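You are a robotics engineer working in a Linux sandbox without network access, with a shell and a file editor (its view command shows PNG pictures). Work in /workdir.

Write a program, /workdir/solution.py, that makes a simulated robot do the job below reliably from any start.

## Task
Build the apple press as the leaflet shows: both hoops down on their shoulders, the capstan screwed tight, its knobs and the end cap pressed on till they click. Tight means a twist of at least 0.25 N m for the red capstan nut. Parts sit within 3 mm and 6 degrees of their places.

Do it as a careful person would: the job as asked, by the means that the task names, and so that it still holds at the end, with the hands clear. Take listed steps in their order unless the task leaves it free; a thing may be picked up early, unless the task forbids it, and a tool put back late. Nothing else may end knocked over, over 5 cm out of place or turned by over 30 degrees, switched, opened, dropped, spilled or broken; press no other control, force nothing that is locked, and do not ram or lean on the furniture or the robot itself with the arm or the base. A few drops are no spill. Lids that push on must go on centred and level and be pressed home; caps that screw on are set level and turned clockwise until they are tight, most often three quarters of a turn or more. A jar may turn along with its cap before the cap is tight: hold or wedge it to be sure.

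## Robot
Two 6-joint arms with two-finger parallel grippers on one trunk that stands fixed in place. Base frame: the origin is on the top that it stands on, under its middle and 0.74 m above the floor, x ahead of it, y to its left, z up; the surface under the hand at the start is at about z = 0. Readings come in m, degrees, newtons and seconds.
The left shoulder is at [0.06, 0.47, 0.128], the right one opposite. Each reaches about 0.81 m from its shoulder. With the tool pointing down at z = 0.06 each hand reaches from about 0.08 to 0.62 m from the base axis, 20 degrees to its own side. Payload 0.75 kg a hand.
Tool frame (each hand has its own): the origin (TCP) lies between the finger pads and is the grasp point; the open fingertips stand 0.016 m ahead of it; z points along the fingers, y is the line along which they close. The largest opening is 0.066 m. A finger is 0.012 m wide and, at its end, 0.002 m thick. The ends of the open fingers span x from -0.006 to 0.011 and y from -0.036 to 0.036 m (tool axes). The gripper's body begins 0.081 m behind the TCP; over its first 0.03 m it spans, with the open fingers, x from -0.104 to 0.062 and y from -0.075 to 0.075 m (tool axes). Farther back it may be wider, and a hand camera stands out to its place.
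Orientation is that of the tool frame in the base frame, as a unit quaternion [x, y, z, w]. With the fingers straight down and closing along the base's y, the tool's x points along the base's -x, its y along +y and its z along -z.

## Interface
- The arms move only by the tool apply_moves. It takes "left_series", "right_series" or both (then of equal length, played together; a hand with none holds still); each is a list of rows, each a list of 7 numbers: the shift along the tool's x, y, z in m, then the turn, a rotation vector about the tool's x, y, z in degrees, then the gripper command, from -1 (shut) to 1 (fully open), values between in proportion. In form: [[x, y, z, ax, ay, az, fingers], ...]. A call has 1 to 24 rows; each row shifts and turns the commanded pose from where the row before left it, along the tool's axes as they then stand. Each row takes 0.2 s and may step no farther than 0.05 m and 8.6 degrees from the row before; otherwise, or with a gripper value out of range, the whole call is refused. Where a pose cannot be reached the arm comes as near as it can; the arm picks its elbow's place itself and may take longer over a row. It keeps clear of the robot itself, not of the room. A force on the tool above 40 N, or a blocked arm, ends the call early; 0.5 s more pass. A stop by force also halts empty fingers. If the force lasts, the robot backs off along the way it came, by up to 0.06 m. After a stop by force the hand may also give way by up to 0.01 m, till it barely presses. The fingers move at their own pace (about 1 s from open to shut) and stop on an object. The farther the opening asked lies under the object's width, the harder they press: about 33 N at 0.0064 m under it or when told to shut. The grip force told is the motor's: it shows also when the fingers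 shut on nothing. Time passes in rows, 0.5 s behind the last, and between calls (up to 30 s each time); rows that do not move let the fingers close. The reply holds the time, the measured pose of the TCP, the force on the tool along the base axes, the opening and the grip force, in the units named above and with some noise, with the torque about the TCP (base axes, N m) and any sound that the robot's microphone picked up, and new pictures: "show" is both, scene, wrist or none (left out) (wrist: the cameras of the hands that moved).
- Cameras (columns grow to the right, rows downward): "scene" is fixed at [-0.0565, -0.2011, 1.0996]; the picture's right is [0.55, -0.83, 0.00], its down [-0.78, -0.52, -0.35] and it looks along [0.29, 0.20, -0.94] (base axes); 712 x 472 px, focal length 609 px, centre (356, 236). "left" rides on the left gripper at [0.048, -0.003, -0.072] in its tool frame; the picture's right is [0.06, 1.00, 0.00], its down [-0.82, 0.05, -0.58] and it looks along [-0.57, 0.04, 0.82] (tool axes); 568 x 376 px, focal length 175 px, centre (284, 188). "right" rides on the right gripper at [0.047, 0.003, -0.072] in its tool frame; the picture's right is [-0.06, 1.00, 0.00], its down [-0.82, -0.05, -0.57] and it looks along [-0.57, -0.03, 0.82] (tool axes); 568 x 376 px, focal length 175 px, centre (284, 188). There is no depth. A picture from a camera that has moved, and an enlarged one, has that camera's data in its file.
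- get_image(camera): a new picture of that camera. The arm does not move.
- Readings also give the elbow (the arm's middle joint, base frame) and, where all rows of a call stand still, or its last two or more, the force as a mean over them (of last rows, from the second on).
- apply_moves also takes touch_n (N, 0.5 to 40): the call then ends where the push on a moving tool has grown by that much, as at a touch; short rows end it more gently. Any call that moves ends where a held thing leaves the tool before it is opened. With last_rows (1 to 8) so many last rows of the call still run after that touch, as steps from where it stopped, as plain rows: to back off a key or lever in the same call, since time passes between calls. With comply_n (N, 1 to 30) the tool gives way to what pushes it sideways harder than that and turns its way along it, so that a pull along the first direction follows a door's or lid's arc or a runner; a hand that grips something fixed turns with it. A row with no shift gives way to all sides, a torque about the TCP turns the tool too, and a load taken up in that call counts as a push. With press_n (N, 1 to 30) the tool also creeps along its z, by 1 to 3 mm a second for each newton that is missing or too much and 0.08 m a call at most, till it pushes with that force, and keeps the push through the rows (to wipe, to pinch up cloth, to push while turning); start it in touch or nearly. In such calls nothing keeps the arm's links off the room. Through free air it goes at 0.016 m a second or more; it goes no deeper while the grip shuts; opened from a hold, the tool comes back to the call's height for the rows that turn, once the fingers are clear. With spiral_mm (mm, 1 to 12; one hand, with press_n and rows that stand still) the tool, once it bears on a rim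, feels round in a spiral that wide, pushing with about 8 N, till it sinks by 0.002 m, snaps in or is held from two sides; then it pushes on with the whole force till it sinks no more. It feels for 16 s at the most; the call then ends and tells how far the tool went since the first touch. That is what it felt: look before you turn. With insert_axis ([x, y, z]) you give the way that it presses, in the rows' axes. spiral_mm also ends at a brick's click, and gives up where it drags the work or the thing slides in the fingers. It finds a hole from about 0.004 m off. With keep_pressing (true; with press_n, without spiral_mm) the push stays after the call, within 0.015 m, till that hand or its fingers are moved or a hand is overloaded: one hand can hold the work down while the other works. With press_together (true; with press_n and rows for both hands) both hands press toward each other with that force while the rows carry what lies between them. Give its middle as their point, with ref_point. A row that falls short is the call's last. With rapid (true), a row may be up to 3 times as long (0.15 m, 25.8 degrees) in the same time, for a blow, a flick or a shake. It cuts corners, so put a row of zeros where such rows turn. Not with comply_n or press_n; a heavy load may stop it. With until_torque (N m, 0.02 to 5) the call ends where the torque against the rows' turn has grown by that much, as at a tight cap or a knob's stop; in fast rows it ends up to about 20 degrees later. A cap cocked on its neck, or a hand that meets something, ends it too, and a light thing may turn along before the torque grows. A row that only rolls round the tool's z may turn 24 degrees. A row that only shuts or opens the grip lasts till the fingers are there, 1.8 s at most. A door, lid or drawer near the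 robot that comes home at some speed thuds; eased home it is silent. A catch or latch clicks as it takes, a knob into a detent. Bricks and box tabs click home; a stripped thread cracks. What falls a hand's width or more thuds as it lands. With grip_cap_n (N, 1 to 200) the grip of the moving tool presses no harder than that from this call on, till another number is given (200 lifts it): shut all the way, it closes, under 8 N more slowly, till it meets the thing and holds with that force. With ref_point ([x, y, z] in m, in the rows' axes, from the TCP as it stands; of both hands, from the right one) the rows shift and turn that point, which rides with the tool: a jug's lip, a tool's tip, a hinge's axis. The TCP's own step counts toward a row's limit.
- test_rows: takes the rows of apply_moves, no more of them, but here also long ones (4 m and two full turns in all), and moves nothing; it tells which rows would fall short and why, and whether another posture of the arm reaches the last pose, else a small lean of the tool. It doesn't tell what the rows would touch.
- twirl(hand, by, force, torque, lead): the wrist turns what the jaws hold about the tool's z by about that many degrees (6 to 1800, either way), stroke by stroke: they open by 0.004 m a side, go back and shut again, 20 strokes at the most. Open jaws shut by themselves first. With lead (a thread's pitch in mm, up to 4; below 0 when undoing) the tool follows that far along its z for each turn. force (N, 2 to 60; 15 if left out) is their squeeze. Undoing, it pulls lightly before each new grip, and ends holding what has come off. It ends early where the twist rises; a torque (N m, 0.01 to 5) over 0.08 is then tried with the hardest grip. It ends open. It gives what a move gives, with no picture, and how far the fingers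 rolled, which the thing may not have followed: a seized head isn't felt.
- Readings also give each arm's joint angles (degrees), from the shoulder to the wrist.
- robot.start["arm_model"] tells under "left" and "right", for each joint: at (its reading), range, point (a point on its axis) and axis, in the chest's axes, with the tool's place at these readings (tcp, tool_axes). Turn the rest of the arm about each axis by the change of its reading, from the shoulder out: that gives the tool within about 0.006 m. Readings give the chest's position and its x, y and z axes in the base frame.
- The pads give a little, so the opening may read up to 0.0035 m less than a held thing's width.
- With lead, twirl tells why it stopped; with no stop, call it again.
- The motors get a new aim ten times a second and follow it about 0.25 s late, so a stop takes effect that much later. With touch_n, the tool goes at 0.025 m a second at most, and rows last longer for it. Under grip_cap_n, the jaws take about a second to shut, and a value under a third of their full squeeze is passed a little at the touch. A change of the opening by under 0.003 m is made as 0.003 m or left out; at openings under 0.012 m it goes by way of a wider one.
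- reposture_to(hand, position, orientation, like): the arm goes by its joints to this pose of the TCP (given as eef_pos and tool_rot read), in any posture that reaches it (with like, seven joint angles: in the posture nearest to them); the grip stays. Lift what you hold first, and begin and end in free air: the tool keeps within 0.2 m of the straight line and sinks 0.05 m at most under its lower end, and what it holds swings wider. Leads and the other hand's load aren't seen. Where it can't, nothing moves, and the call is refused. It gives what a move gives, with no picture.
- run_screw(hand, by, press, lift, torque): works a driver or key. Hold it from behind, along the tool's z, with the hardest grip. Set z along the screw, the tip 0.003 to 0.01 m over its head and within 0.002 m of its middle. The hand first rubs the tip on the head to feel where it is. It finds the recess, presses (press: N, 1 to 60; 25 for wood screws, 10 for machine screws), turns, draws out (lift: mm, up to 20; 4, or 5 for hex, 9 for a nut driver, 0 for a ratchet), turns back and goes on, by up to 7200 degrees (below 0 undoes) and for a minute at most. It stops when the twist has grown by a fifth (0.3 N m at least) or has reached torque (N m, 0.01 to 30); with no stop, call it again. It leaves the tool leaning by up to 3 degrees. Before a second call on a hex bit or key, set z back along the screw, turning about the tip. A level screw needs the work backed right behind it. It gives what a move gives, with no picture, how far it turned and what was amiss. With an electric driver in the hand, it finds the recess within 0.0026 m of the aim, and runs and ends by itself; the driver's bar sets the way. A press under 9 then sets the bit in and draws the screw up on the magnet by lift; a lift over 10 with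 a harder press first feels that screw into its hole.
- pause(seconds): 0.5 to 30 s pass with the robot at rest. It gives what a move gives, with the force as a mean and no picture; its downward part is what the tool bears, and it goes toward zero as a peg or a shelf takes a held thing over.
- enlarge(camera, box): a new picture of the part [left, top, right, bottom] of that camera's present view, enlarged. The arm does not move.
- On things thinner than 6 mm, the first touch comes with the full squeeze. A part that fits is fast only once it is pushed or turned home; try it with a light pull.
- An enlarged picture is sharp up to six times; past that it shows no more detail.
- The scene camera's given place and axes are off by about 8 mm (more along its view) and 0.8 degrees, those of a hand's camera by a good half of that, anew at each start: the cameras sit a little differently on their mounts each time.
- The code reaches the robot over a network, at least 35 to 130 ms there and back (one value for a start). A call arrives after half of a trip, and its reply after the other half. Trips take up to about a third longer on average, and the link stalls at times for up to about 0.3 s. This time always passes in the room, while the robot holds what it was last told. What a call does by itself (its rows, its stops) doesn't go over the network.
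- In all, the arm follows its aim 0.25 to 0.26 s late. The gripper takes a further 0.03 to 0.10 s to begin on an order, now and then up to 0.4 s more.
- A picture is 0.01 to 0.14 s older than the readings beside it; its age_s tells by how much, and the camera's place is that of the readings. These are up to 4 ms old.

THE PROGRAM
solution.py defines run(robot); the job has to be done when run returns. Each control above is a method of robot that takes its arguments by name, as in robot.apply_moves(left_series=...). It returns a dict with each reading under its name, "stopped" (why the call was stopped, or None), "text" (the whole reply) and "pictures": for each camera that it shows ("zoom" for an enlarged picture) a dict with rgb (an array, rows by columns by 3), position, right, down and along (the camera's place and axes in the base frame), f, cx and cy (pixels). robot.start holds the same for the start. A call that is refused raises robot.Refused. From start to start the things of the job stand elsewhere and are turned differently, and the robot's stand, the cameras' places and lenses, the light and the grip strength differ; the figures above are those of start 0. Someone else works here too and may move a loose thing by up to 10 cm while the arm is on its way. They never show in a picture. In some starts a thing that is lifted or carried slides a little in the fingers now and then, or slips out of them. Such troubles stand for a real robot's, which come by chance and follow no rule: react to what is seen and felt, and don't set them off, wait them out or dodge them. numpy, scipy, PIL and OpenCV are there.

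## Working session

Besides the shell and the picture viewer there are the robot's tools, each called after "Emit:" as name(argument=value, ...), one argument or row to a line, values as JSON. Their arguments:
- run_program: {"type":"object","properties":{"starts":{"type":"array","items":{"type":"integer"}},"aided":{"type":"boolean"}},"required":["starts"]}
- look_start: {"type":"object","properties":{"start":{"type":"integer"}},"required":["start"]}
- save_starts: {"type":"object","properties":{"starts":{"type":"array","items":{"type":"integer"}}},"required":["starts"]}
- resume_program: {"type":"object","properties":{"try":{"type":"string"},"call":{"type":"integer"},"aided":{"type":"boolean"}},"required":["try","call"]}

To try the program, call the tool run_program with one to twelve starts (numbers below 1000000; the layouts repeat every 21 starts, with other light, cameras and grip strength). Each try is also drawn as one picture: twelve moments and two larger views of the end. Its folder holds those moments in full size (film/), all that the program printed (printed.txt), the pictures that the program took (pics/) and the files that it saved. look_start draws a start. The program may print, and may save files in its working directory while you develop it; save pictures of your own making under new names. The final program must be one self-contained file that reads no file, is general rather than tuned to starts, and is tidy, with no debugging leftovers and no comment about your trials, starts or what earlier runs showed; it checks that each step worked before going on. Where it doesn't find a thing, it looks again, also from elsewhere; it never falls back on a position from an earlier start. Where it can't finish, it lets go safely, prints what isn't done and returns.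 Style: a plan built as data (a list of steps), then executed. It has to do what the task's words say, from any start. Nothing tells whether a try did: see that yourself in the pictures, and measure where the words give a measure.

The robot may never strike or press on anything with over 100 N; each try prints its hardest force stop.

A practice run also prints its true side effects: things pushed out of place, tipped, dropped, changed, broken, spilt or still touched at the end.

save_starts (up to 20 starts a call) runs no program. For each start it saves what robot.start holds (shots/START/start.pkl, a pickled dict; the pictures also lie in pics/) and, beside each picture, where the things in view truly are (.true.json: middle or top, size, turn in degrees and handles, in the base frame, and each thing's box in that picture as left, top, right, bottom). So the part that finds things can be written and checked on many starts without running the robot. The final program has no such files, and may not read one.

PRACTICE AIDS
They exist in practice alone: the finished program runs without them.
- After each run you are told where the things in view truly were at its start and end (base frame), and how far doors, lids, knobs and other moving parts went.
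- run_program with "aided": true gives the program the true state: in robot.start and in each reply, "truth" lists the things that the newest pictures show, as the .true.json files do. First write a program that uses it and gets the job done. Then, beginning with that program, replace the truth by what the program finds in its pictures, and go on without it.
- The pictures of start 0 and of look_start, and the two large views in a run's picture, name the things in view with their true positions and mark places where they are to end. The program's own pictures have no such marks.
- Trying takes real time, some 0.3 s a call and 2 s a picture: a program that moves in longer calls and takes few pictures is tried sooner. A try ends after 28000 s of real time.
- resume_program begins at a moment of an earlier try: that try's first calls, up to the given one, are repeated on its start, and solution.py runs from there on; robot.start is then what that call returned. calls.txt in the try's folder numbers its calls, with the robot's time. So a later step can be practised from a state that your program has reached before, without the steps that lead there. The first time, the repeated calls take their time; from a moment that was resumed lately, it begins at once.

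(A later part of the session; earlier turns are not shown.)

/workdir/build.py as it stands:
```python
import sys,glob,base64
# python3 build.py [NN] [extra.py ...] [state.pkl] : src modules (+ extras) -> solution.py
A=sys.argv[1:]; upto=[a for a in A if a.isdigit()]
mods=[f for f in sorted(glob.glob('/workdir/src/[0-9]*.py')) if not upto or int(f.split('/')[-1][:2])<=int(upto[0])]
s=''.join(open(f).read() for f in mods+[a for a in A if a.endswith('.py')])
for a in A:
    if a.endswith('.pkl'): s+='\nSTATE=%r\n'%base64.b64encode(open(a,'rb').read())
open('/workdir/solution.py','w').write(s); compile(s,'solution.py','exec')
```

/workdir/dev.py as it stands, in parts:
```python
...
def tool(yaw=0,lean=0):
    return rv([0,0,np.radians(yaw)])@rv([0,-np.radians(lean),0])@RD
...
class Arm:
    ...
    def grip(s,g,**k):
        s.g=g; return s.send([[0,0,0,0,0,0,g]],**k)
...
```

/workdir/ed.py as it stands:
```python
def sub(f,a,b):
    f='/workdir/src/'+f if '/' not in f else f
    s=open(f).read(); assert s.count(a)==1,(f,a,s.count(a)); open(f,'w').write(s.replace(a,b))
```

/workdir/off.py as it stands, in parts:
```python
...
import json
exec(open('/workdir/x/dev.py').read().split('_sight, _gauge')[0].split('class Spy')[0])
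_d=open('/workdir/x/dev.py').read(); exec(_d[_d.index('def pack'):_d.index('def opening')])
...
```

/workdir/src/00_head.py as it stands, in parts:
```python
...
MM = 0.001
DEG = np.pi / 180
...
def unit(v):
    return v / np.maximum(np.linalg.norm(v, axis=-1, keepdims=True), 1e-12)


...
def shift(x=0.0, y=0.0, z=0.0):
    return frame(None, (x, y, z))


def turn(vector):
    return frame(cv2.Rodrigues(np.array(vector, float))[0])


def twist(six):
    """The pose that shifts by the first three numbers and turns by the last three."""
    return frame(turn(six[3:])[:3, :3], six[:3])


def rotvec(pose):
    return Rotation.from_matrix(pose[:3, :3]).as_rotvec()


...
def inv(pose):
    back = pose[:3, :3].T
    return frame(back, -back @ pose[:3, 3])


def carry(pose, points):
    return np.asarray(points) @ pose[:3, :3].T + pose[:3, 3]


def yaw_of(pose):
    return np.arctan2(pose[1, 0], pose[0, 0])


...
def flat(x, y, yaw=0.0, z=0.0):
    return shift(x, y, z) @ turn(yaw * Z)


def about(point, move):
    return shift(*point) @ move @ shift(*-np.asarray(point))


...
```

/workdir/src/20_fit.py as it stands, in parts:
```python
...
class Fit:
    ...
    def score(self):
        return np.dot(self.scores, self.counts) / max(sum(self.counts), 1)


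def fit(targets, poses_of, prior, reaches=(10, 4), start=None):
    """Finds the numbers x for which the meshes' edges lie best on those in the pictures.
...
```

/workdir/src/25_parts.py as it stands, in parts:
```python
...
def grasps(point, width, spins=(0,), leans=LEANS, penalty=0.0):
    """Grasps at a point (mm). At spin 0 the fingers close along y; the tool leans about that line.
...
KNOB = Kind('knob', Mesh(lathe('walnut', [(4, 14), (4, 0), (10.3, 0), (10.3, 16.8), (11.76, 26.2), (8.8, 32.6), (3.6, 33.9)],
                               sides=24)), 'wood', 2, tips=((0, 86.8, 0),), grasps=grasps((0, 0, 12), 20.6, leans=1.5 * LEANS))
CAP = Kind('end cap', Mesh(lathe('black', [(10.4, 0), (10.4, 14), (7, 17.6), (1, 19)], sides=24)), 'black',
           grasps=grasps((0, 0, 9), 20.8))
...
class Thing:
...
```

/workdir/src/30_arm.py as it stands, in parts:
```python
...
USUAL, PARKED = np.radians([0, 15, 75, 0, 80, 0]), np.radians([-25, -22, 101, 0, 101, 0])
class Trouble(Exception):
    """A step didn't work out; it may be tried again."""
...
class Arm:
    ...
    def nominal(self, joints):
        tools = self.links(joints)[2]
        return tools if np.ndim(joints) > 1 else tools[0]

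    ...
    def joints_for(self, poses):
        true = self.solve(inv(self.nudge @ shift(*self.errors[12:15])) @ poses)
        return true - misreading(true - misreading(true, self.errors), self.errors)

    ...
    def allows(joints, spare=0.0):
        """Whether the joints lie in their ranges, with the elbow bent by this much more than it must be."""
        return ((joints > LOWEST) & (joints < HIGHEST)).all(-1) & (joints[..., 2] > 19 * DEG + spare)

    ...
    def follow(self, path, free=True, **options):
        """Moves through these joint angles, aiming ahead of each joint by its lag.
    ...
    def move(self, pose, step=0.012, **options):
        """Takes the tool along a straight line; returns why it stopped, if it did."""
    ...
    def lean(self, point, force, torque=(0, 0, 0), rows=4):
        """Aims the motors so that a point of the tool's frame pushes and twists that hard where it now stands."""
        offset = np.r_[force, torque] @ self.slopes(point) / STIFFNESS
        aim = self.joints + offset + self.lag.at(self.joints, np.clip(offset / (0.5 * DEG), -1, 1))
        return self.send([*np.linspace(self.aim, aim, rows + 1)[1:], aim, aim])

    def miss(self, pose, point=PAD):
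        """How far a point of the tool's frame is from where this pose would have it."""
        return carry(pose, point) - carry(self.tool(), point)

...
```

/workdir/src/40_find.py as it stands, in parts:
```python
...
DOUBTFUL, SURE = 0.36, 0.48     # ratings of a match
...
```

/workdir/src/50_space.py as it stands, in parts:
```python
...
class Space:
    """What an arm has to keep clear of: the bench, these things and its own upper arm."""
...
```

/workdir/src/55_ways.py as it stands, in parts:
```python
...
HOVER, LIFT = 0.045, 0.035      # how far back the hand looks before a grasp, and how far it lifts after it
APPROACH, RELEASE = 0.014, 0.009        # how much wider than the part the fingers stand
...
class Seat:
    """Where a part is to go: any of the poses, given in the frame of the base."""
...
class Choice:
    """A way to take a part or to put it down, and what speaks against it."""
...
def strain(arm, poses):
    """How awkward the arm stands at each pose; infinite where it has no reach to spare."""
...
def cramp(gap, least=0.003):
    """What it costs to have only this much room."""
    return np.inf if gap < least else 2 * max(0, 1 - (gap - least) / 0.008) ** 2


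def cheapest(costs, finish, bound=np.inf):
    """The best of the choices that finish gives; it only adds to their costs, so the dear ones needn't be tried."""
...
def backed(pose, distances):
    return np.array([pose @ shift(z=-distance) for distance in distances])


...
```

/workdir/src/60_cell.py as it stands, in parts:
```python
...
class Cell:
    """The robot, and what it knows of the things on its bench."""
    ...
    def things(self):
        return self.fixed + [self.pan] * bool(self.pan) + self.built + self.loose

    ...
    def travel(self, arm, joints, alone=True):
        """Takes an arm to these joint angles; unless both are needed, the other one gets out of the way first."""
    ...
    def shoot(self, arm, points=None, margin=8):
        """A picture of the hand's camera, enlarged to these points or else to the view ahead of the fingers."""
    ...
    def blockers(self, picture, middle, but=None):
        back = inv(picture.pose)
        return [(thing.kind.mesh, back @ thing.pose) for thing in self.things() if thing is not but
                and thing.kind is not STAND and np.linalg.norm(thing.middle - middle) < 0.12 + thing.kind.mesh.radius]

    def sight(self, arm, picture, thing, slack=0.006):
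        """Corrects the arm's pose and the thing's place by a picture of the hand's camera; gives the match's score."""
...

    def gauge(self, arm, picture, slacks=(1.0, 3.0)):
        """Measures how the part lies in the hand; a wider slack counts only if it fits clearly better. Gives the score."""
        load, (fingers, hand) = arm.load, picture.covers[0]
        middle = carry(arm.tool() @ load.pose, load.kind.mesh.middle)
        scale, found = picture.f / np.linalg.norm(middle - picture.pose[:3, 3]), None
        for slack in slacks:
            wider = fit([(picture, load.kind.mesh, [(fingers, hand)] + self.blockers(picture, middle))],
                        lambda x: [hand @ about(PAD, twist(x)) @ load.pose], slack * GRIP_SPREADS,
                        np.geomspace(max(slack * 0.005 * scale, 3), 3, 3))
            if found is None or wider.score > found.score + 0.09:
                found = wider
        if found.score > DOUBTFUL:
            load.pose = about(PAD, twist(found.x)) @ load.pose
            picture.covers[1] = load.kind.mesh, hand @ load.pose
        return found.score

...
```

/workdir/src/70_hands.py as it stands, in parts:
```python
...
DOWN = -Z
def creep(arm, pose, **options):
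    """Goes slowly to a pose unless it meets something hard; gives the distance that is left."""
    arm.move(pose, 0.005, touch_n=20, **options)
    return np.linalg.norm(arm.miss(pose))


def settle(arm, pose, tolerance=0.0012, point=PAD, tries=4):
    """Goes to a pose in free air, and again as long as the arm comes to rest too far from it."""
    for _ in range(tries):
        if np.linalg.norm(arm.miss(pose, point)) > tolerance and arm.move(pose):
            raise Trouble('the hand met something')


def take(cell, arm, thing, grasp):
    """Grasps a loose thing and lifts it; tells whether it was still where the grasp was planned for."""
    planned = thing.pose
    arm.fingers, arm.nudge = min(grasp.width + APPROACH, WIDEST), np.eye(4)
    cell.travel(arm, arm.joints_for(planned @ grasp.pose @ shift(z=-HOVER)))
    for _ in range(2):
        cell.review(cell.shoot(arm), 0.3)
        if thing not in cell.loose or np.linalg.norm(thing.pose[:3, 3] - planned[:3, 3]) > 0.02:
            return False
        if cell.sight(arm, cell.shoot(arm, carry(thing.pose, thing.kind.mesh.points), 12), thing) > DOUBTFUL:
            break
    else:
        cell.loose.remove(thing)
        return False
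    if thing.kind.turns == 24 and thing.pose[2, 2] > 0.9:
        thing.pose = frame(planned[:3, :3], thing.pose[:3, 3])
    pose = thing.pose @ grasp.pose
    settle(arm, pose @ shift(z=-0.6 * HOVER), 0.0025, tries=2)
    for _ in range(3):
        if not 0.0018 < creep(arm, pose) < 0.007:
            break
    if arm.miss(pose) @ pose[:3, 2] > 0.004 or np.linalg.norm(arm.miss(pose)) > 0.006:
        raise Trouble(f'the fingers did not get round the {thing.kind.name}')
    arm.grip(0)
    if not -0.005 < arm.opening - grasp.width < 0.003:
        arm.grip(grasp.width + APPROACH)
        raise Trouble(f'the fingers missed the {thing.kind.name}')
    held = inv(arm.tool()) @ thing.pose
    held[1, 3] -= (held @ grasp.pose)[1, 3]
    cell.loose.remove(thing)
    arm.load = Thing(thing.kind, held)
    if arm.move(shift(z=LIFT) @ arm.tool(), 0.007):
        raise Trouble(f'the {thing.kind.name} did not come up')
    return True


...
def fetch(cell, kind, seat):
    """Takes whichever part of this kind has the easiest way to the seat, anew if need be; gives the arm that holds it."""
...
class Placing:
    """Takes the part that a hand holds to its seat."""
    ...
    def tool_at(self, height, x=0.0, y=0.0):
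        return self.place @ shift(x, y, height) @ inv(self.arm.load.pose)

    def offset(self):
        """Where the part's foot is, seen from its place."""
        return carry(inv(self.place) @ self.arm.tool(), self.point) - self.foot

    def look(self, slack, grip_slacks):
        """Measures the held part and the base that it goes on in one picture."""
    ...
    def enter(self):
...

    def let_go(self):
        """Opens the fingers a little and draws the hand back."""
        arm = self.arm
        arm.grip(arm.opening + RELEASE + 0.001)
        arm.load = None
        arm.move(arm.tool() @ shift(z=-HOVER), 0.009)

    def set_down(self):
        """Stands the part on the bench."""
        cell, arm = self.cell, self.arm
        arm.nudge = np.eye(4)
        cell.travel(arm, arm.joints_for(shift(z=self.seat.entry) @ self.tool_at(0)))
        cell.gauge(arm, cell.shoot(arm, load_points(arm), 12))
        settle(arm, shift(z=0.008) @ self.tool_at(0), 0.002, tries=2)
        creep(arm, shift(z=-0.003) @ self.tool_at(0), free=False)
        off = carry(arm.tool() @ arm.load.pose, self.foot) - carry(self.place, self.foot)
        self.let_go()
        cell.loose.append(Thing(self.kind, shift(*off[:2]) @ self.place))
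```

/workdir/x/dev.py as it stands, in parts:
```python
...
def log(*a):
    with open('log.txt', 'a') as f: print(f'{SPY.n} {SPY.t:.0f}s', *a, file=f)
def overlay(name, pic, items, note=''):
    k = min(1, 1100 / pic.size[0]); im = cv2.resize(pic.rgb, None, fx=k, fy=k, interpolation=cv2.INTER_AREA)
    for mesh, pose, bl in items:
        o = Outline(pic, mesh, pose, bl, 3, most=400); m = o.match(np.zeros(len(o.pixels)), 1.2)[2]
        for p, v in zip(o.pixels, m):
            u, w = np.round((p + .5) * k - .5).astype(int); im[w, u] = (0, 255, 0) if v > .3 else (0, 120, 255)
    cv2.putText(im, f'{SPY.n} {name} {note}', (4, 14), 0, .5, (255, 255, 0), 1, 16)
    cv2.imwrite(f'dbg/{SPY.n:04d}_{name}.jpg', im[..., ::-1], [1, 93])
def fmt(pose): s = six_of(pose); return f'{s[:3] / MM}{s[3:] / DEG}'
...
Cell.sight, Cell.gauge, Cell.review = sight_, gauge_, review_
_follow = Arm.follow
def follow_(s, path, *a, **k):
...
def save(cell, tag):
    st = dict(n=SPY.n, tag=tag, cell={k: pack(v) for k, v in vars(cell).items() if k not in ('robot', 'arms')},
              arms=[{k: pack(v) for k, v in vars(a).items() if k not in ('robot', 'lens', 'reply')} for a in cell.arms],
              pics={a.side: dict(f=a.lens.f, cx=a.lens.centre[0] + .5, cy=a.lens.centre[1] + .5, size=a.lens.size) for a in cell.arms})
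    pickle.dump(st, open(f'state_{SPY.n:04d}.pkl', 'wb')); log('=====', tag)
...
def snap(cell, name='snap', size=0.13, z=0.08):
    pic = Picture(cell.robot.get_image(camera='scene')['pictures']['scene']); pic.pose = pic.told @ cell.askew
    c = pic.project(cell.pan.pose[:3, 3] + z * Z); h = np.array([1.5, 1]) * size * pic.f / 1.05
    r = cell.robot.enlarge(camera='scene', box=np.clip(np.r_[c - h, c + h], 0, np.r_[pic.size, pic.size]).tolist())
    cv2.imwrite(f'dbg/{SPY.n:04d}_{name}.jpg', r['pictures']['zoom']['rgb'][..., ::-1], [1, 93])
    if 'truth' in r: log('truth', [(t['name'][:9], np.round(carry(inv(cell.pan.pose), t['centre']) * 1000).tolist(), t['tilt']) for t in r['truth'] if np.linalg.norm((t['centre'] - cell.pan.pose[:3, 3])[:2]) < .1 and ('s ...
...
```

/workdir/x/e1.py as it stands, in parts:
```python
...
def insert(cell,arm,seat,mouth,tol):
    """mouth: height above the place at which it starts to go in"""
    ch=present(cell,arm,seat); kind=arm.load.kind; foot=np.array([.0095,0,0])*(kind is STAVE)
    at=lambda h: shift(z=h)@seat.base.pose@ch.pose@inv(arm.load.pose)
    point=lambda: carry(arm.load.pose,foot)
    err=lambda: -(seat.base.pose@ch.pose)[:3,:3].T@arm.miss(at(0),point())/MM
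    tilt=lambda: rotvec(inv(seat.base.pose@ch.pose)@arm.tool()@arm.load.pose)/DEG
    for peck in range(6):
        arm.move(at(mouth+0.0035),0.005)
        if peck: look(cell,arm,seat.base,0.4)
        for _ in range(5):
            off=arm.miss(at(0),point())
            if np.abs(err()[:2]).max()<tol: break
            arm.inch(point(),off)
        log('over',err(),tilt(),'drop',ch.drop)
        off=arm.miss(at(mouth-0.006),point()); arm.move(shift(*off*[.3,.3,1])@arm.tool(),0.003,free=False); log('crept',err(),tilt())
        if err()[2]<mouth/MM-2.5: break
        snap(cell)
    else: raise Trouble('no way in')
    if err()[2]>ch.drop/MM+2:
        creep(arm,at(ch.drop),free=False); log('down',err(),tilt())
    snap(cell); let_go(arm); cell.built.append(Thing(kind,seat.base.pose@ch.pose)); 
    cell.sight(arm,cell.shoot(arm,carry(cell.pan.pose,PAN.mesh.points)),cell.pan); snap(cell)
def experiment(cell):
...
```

```bash
cd /workdir
cat > src/75_screw.py <<'E'


# ---------------------------------------------------------------- the capstan

STROKE = np.arange(0, 331, 7.5) * DEG
PITCH = 0.002
HUB_GRASPS = grasps((0, 0, 13), 31, (0, 180, -20, 20, 160, 200), np.arange(-40, 41, 10) * DEG)


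def round_spindle(cell, tool, angle, sink=0.0):
    """The tool's pose after a clockwise turn with the nut."""
    return about(cell.pan.pose[:3, 3], flat(0, 0, -angle, -sink - PITCH * angle / (2 * np.pi))) @ tool


def span(cell, arm, tool):
    """How far an arm can turn the nut from this pose."""
    easy = strain(arm, np.array([round_spindle(cell, tool, angle) for angle in STROKE])) < 4
    return STROKE[max(np.append(easy, False).argmin() - 1, 0)]


def grip_hub(cell, nut):
    """Takes the nut's hub with the hand that gets the longest stroke."""
    options = [(arm, grasp) for arm in cell.arms for grasp in HUB_GRASPS]
    costs = [6 + 0.7 * grasp.penalty + 0.6 * (np.abs(arm.joints - PARKED).max() < 0.1) - span(cell, arm, nut.pose @ grasp.pose)
             for arm, grasp in options]
    space, opening = Space(cell.things()), 0.031 + APPROACH

    def finish(index):
        arm, grasp = options[index]
        gaps = space.gaps(arm, arm.joints_for(backed(nut.pose @ grasp.pose, np.linspace(0, HOVER, 5))), opening)
        return Choice(costs[index] + 0.2 * cramp(gaps.min(), 0.002), hold=options[index])

    choice = cheapest(costs, finish)
    if choice.hold is None:
        raise Trouble('no hand can get at the capstan')
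    arm, grasp = choice.hold
    arm.fingers = opening
    cell.travel(arm, arm.joints_for(nut.pose @ grasp.pose @ shift(z=-HOVER)))
    if cell.examine(arm, nut, 0.1) < DOUBTFUL:
        raise Trouble('the capstan does not show on the spindle')
    close_on(arm, nut, grasp)
    return arm


def wind(cell, arm, nut, height):
    """Turns the gripped nut as far as the arm goes, gently where it is near this height; tells whether it is tight."""
    start = arm.tool()
    whole = span(cell, arm, start)
    free = np.clip((nut.pose[2, 3] - height - 0.0012) / PITCH * 2 * np.pi, 0, whole)
    angles = np.r_[np.arange(0, free, 7.5 * DEG), np.arange(free, whole + 1e-6, 2.5 * DEG)][1:]
    poses = [round_spindle(cell, start, angle, min(0.003, 0.008 * angle)) for angle in angles]
    tight = bool(poses and arm.follow(arm.joints_for(np.array(poses)), free=False, until_torque=0.35)) and tighten(cell, arm)
    turned = -yaw_of(arm.tool() @ inv(start)) % (2 * np.pi)
    nut.pose = round_spindle(cell, nut.pose, turned if turned < whole + 0.3 else 0)
    return tight


def tighten(cell, arm):
    """Turns on in small steps till the twist is well over what is asked, then eases off; tells whether it got there."""
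    start = arm.tool()
    for angle in np.arange(1.5, 45, 1.5) * DEG:
        joints = arm.joints_for(round_spindle(cell, start, angle, 0.002))
        if not arm.allows(joints, -2 * DEG) or arm.follow([joints] * 3, free=False):
            return False
        if arm.torque[2] > 0.8:
            arm.follow([arm.joints] * 2, free=False)
            return True
    return False


def screw_down(cell, arm, nut, height):
    """Screws the nut, which the hand holds on the thread, down to this height and tightens it."""
    for _ in range(30):
        tight = wind(cell, arm, nut, height)
        let_go(arm, APPROACH)
        if tight:
            return
        arm = grip_hub(cell, nut)
    raise Trouble('the capstan did not get tight')
E
cat > /tmp/e.py <<'E'
import sys; sys.path.insert(0,'/workdir')
from ed import sub
sub('70_hands.py','''    pose = thing.pose @ grasp.pose
    settle(arm, pose @ shift(z=-0.6 * HOVER), 0.0025, tries=2)
    for _ in range(3):
        if not 0.0018 < creep(arm, pose) < 0.007:
            break
    if arm.miss(pose) @ pose[:3, 2] > 0.004 or np.linalg.norm(arm.miss(pose)) > 0.006:
        raise Trouble(f'the fingers did not get round the {thing.kind.name}')
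    arm.grip(0)
    if not -0.005 < arm.opening - grasp.width < 0.003:
        arm.grip(grasp.width + APPROACH)
        raise Trouble(f'the fingers missed the {thing.kind.name}')
''','''    close_on(arm, thing, grasp)
''')
sub('70_hands.py','''def take(cell''','''def close_on(arm, thing, grasp):
    """Takes the open fingers from where they look at a thing to its grasp, and shuts them."""
    pose = thing.pose @ grasp.pose
    settle(arm, pose @ shift(z=-0.6 * HOVER), 0.0025, tries=2)
    for _ in range(3):
        if not 0.0018 < creep(arm, pose) < 0.007:
            break
    if arm.miss(pose) @ pose[:3, 2] > 0.004 or np.linalg.norm(arm.miss(pose)) > 0.006:
        raise Trouble(f'the fingers did not get round the {thing.kind.name}')
    arm.grip(0)
    if not -0.005 < arm.opening - grasp.width < 0.003:
        arm.grip(grasp.width + APPROACH)
        raise Trouble(f'the fingers missed the {thing.kind.name}')


def let_go(arm, wider=RELEASE):
    """Opens the fingers a little and draws the hand back, and towards the shoulder if the arm is too short otherwise."""
    arm.grip(arm.opening + wider + 0.001)
    arm.load = None
    home = unit((arm.shoulder - arm.tool()[:3, 3]) * [1, 1, 0])
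    for back, inward in ((HOVER, 0), (0.8 * HOVER, 0), (0.8 * HOVER, 0.005), (0.6 * HOVER, 0.007), (0.4 * HOVER, 0.007)):
        pose = shift(*inward * home) @ arm.tool() @ shift(z=-back)
        if arm.allows(arm.joints_for(pose)):
            break
    arm.move(pose, 0.009)


def take(cell''')
sub('70_hands.py','''    def let_go(self):
        """Opens the fingers a little and draws the hand back."""
        arm = self.arm
        arm.grip(arm.opening + RELEASE + 0.001)
        arm.load = None
        arm.move(arm.tool() @ shift(z=-HOVER), 0.009)

''','')
sub('70_hands.py',"        self.let_go()\n","        let_go(arm)\n")
sub('60_cell.py','''    def gauge(self''','''    def examine(self, arm, thing, spin=0.02):
        """Measures how a built part sits on the press; gives the match's score."""
        picture = self.shoot(arm, np.vstack([carry(other.pose, other.kind.mesh.points) for other in (self.pan, thing)]), 4)
        self.sight(arm, picture, self.pan, 0.004)
        seen, scale = inv(picture.pose) @ thing.pose, picture.f / np.linalg.norm(thing.middle - picture.pose[:3, 3])
        found = fit([(picture, thing.kind.mesh, picture.covers + self.blockers(picture, thing.middle, thing))],
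                    lambda x: [seen @ twist(x)], [0.001, 0.001, 0.003, 0.02, 0.02, spin], np.geomspace((0.004 + 0.06 * spin) * scale, 3, 4))
        if found.score > DOUBTFUL:
            thing.pose = thing.pose @ twist(found.x)
        return found.score

    def gauge(self''')
sub('/workdir/x/dev.py','_follow = Arm.follow','''_examine = Cell.examine
def examine_(s, arm, thing, *a, **k):
    p0 = thing.pose; r = _examine(s, arm, thing, *a, **k)
    log(f'examine {thing.kind.name} {r:.2f} moved {fmt(inv(p0) @ thing.pose)} at {fmt(inv(s.pan.pose) @ thing.pose)}')
    pic = s.last_shot; overlay('examine', pic, [(thing.kind.mesh, inv(pic.pose) @ thing.pose, pic.covers + s.blockers(pic, thing.middle, thing))], f'{r:.2f}'); return r
_shoot = Cell.shoot
def shoot_(s, *a, **k):
    s.last_shot = _shoot(s, *a, **k); return s.last_shot
Cell.examine, Cell.shoot = examine_, shoot_
_send = Arm.send
def send_(s, *a, **k):
    r = _send(s, *a, **k)
    if not s.adrift:
        P = s.nominal(s.joints + 1e-5 * np.eye(7, 6)); J = np.array([np.r_[(p - P[6])[:3, 3], rotvec(p @ inv(P[6]))] for p in P[:6]]) / 1e-5
        with open('kp.txt', 'a') as f: print(SPY.n, int(s.side == 'right'), *s.joints, *(s.aim - s.joints), *(J @ np.r_[s.force, s.torque]), file=f)
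    return r
Arm.send = send_
_follow = Arm.follow''')
sub('/workdir/x/dev.py',"if k not in ('robot', 'arms')}","if k not in ('robot', 'arms', 'last_shot')}")
E
python3 /tmp/e.py
cat > x/e11.py <<'E'
def note(p,tag): log(tag,p.offset()/MM,'tilt',rotvec(inv(p.place)@p.arm.tool()@p.arm.load.pose)/DEG,'drop',p.choice.drop,'grip at',carry(inv(p.place),p.arm.tool()[:3,3])/MM,'z',(inv(p.place)@p.arm.tool())[:3,2])
for _n in ('feel_in','lower'):
    def _w(f,n):
        def g(s,*a,**k):
            r=f(s,*a,**k); note(s,f'{n} {r}'); return r
        return g
    setattr(Placing,_n,_w(getattr(Placing,_n),_n))
def experiment(cell):
    arm=cell.arms[1]; nut=cell.built[-1]; arm.fingers=0; log('tight',tighten(cell,arm)); let_go(arm,APPROACH); nut.pose=nut.pose@turn(8*DEG*Z); cell.examine(arm,nut,.15); save(cell,'tight')
    for kind,seat in [(KNOB,Seat(nut,shift(x,0,.0159)@KNOB.twins,.0161)) for x in (.0521,-.0521)]+[(CAP,Seat(cell.pan,shift(z=.158)@CAP.twins,.014))]:
        arm=fetch(cell,kind,seat); save(cell,'has '+kind.name)
        p=Placing(cell,arm,seat); p.enter(); save(cell,'entered')
        for h in (.008,.004,0):
            arm.move(p.tool_at(h),.002,free=False); note(p,f'down {h}')
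        for f in (5,10,15,20,25,30):
            arm.lean(p.point,f*DOWN); note(p,f'lean {f}'); p.look(.002,(.5,2)); note(p,'seen')
            if 'click' in arm.reply['text']: break
        arm.lean(p.point,0*DOWN); let_go(arm); t=Thing(kind,p.place); cell.built.append(t); cell.examine(arm,t); snap(cell); save(cell,kind.name+' on')
E
python3 build.py x/dev.py x/e11.py runs/026_start0/state_0678.pkl
```

```text
(no output)
```

Emit:
resume_program(
  try="026_start0",
  call=678,
  aided=true,
)

```text
start 0: the program ran to its end; ended at 1304 s after 45 calls; force stops 0; side effects: ap knob1 is still touched; picture: runs/028_start0/film.png
truly, at the start (base frame, m): red press pan middle [0.336, -0.022, 0.086], turned -89.0 degrees; oak stave middle [0.291, 0.377, 0.049], turned -13.0 degrees; oak stave middle [0.496, 0.286, 0.049], turned 32.0 degrees; oak stave middle [0.088, 0.23, 0.049], turned -15.0 degrees; oak stave middle [0.067, 0.296, 0.049], turned -106.0 degrees; oak stave middle [0.506, 0.059, 0.049], turned -46.0 degrees; oak stave middle [0.443, 0.221, 0.049], turned 20.0 degrees; oak stave middle [0.437, 0.367, 0.049], turned -173.0 degrees; oak stave middle [0.089, 0.177, 0.049], turned 21.0 degrees; steel drain plate middle [0.392, -0.188, 0.009], turned -73.0 degrees; black hoop middle [0.193, -0.344, 0.009], turned -8.0 degrees; silver hoop middle [0.601, 0.279, 0.007], turned 1.0 degrees; wooden press plate middle [0.164, 0.034, 0.014], turned -90.0 degrees; round beech block middle [0.399, 0.153, 0.014], turned -130.0 degrees; round beech block middle [0.52, 0.153, 0.014], turned 174.0 degrees; brass thrust washer middle [0.316, -0.403, 0.005], turned -103.0 degrees
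truly, at the end (base frame, m): red press pan middle [0.336, -0.022, 0.086], turned -89.0 degrees; oak stave middle [0.403, -0.022, 0.075], turned -89.0 degrees; oak stave middle [0.291, -0.022, 0.075], turned 91.0 degrees; oak stave middle [0.347, -0.078, 0.075], turned -179.0 degrees; oak stave middle [0.385, 0.017, 0.075], turned -44.0 degrees; oak stave middle [0.346, 0.033, 0.075], turned 1.0 degrees; oak stave middle [0.308, -0.062, 0.075], turned 136.0 degrees; oak stave middle [0.307, 0.017, 0.075], turned 46.0 degrees; oak stave middle [0.387, -0.061, 0.075], turned -134.0 degrees; black hoop middle [0.346, -0.023, 0.067], turned -6.0 degrees; silver hoop middle [0.347, -0.021, 0.107], turned 16.0 degrees; wooden press plate middle [0.347, -0.023, 0.058], turned -122.0 degrees; round beech block middle [0.347, -0.021, 0.114], turned -161.0 degrees; round beech block middle [0.346, -0.022, 0.086], turned 153.0 degrees; brass thrust washer middle [0.347, -0.022, 0.132], turned -125.0 degrees; red capstan nut middle [0.347, -0.022, 0.153], turned 165.0 degrees
EXC Trouble('the capstan does not show where it was')
```

```bash
cd /workdir; cut -c1-250 runs/028_start0/log.txt | grep -v -E "miss \[|truth"
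```

```text
679 1235s   apply r n=3  p=[348.5 -20.5 152.6] F=[5.51 8.7  3.93] T=[-0.44  0.08  0.05] o=30.7 
680 1236s   apply r n=3  p=[348.3 -20.5 152.5] F=[-0.69 -2.23  5.65] T=[ 0.02 -0.08  0.35] o=30.4 
681 1238s   apply r n=3  p=[348.4 -20.6 152.5] F=[0.94 0.76 8.71] T=[-0.29 -0.1   0.39] o=30.4 
682 1239s   apply r n=3  p=[348.4 -20.6 152.5] F=[1.16 0.87 9.27] T=[-0.23 -0.15  0.41] o=30.4 
683 1240s   apply r n=3  p=[348.3 -20.7 152.5] F=[ 0.18 -0.18  9.45] T=[-0.05  0.13  0.41] o=30.4 
684 1241s   apply r n=3  p=[348.3 -20.8 152.5] F=[-1.04 -1.91  7.23] T=[-0.17 -0.2   0.4 ] o=30.4 
685 1243s   apply r n=3  p=[348.3 -20.8 152.5] F=[-0.55 -1.96  7.52] T=[-0.14 -0.2   0.42] o=30.4 
686 1244s   apply r n=3  p=[348.2 -20.9 152.4] F=[ 2.47  2.72 11.16] T=[-0.13  0.18  0.41] o=30.4 
687 1245s   apply r n=3  p=[348.2 -21.  152.5] F=[-0.93 -2.74  7.04] T=[-0.11 -0.19  0.42] o=30.4 
688 1246s   apply r n=3  p=[348.2 -21.  152.4] F=[-0.75 -2.36  7.34] T=[-0.11 -0.2   0.47] o=30.4 
689 1248s   apply r n=3  p=[348.3 -20.8 152.5] F=[-3.46 -6.39  4.43] T=[ 0.26 -0.11  0.43] o=30.4 
690 1249s   apply r n=3  p=[348.2 -20.8 152.6] F=[3.88 4.67 1.06] T=[-0.28 -0.01  0.46] o=30.4 
691 1250s   apply r n=3  p=[348.2 -20.9 152.5] F=[0.72 1.09 8.29] T=[-0.05  0.17  0.49] o=30.4 
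692 1251s   apply r n=3  p=[348.2 -21.  152.5] F=[-1.15 -2.69  6.94] T=[-0.14 -0.21  0.5 ] o=30.4 
693 1253s   apply r n=3  p=[348.1 -21.  152.5] F=[-1.7  -4.08  5.86] T=[ 0.02 -0.29  0.46] o=30.4 
694 1254s   apply r n=3  p=[348.1 -21.1 152.5] F=[-0.95 -2.4   7.4 ] T=[-0.1  -0.22  0.47] o=30.4 
695 1255s   apply r n=3  p=[348.1 -21.1 152.5] F=[ 3.62  3.65 12.23] T=[-0.38  0.42  0.46] o=30.4 
696 1256s   apply r n=3  p=[348.  -21.2 152.5] F=[-1.41 -2.93  6.95] T=[-0.06 -0.26  0.51] o=30.4 
697 1258s   apply r n=3  p=[348.  -21.2 152.5] F=[-0.71 -2.26  6.95] T=[-0.02 -0.25  0.53] o=30.4 
698 1259s   apply r n=3  p=[347.9 -21.3 152.5] F=[ 0.52 -0.39  7.05] T=[ 0.03 -0.19  0.51] o=30.4 
699 1260s   apply r n=3  p=[347.9 -21.3 152.5] F=[1.65 1.15 8.9 ] T=[-0.33 -0.07  0.54] o=30.4 
700 1261s   apply r n=3  p=[347.8 -21.6 152.1] F=[1.27 0.39 9.78] T=[-0.05 -0.21  0.56] o=30.4 
701 1262s   apply r n=3  p=[347.7 -21.6 152. ] F=[ 0.17 -1.53  7.83] T=[-0.06 -0.23  0.53] o=30.4 
702 1264s   apply r n=3  p=[347.6 -21.6 152. ] F=[ 0.65 -1.18  8.9 ] T=[-0.31  0.45  0.58] o=30.4 
703 1265s   apply r n=3  p=[347.5 -21.7 152.1] F=[3.94 5.27 2.94] T=[-0.2  -0.01  0.57] o=30.4 
704 1266s   apply r n=3  p=[347.5 -21.7 152.1] F=[3.03 3.52 3.76] T=[-0.2  -0.2   0.59] o=30.4 
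705 1268s   apply r n=3  p=[347.5 -21.8 152.1] F=[5.82 6.26 7.66] T=[-0.43  0.2   0.58] o=30.4 
706 1269s   apply r n=3  p=[347.4 -21.9 152. ] F=[ 0.23 -2.15  6.05] T=[0.   0.24 0.57] o=30.4 
707 1270s   apply r n=3  p=[347.4 -21.9 152. ] F=[ 0.43 -2.8   6.02] T=[0.01 0.25 0.61] o=30.4 
707 1270s tight False
708 1271s   apply r n=1  p=[347.3 -22.1 147.5] F=[ 0.31 -0.6   2.46] T=[0.06 0.01 0.08] o=45.5 
709 1274s   apply r n=9  p=[346.4 -22.1 190.7] F=[-0.1  1.4  0.2] T=[-0.04 -0.03 -0.08] o=45.5 
710 1274s sight pan 0.64 tool moved [0.04 0.05 0.32] [-0.09  0.19 -0.  ] thing [-0.02 -0.02] 0.0
710 1274s examine capstan 0.16 moved [-0.02 -0.01 -0.  ][-0.    0.    0.01] at [  0.28  -0.27 134.55][-0.04  0.77 19.98]
710 1274s ===== tight
711 1276s   repos r n=0 {'hand': 'right', 'position': [0.347, -0.022, 0.203], 'like': [57.174, 38.903, 0.0, 35.741, 0.548, 103.282, 107.422], 'orientation': [0.423, 0.906, 0.019, -0.002]} p=[346.4 -22.8 192.1] F=[-4.9 -7.  -3.7] T=[0.08 0.01 0.01] o=
712 1281s   apply r n=24  p=[ 275.7 -570.3  286.3] F=[-0.4 -0.1 -0.2] T=[-0.03  0.   -0.06] o=45.5 
713 1287s   apply l n=23  p=[123.2 119.6  71. ] F=[-1.   0.6 -0.4] T=[-0.03 -0.06  0.05] o=34.5 
714 1287s review: lost [] new [] moved [2.] missing []
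715 1287s sight knob 0.70 tool moved [-0.19  0.06 -1.39] [-0.09 -0.14 -0.12] thing [ 0.19 -0.06] 0.0
716 1289s   apply l n=5  p=[120.9 123.1  57.3] F=[ 0.6 -0.2 -0.3] T=[0.03 0.   0.05] o=34.5 
717 1292s   apply l n=9 {'touch_n': 20} p=[109.3 126.   31. ] F=[ 0.5 -0.3 -0.6] T=[ 0.04 -0.02 -0.01] o=34.5 
718 1293s   apply l n=1  p=[109.5 125.7  30.9] F=[ 0.76 -1.91 -0.41] T=[ 0.06  0.01 -0.06] o=20.9 
719 1295s   apply l n=9  p=[109.6 125.9  67.2] F=[ 0.6 -0.5 -0.2] T=[0.07 0.02 0.03] o=20.9 
720 1295s gauge knob 0.61 [ 0.92  0.2  -0.64][0.06 1.39 0.71]
720 1295s ===== has knob
721 1302s   apply l n=24  p=[399.3  23.  262.6] F=[-8.4  5.1 -2.7] T=[ 0.07 -0.01  0.09] o=20.9 
722 1304s   apply l n=6  p=[407.9  17.1 220.7] F=[-4.1  1.7 -0.8] T=[-0.07 -0.06  0.02] o=20.9 
723 1304s gauge knob 0.61 [-0.07 -0.04  0.03][ 0.06 -0.21 -0.05]
723 1304s sight capstan 0.24 tool moved [0. 0. 0.] [0. 0. 0.] thing [0. 0.] 0.0
723 1304s Traceback (most recent call last):
  File "solution.py", line 1961, in run
    experiment(opening(robot))
    ~~~~~~~~~~^^^^^^^^^^^^^^^^
  File "solution.py", line 1976, in experiment
    p=Placing(cell,arm,seat); p.enter(); save(cell,'entered')
                              ~~~~~~~^^
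  File "solution.py", line 1722, in enter
    self.present()
    ~~~~~~~~~~~~^^
  File "solution.py", line 1702, in present
    self.look(0.006, (0.5, 2))
    ~~~~~~~~~^^^^^^^^^^^^^^^^^
  File "solution.py", line 1684, in look
    raise Trouble(f'the {base.kind.name} does not show where it was')
<run_path>.Trouble: the capstan does not show where it was

723 1304s cpu 4.158341739
```

```bash
cd /workdir; ls; wc -l src/*.py x/*.py; cat build.py
```

```text
build.py
cal.py
cal_fing.py
cal_pan.py
cal_parts.py
data
dev.py
ed.py
kin_err.py
mont.py
o1.txt
o2.txt
off.py
old
pan_cal.pkl
pics
plot.py
prep.py
runs
shots
solution.py
src
start0
t1.py
t2.py
t3.py
t4.py
t5.py
t6.py
t7.py
t8.py
t_find.py
t_ways.py
x
    94 src/00_head.py
    77 src/10_mesh.py
   179 src/20_fit.py
   153 src/25_parts.py
   221 src/30_arm.py
   190 src/40_find.py
   108 src/50_space.py
   216 src/55_ways.py
   306 src/60_cell.py
   200 src/70_hands.py
    79 src/75_screw.py
    32 src/80_plan.py
   109 x/dev.py
    31 x/e1.py
    12 x/e10.py
    18 x/e11.py
    18 x/e2.py
    28 x/e3.py
    30 x/e4.py
    18 x/e5.py
    15 x/e6.py
    19 x/e7.py
    19 x/e8.py
    32 x/e9.py
    44 x/logdata.py
    22 x/play.py
  2270 total
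import sys,glob,base64
# python3 build.py [NN] [extra.py ...] [state.pkl] : src modules (+ extras) -> solution.py
A=sys.argv[1:]; upto=[a for a in A if a.isdigit()]
mods=[f for f in sorted(glob.glob('/workdir/src/[0-9]*.py')) if not upto or int(f.split('/')[-1][:2])<=int(upto[0])]
s=''.join(open(f).read() for f in mods+[a for a in A if a.endswith('.py')])
for a in A:
    if a.endswith('.pkl'): s+='\nSTATE=%r\n'%base64.b64encode(open(a,'rb').read())
open('/workdir/solution.py','w').write(s); compile(s,'solution.py','exec')
```

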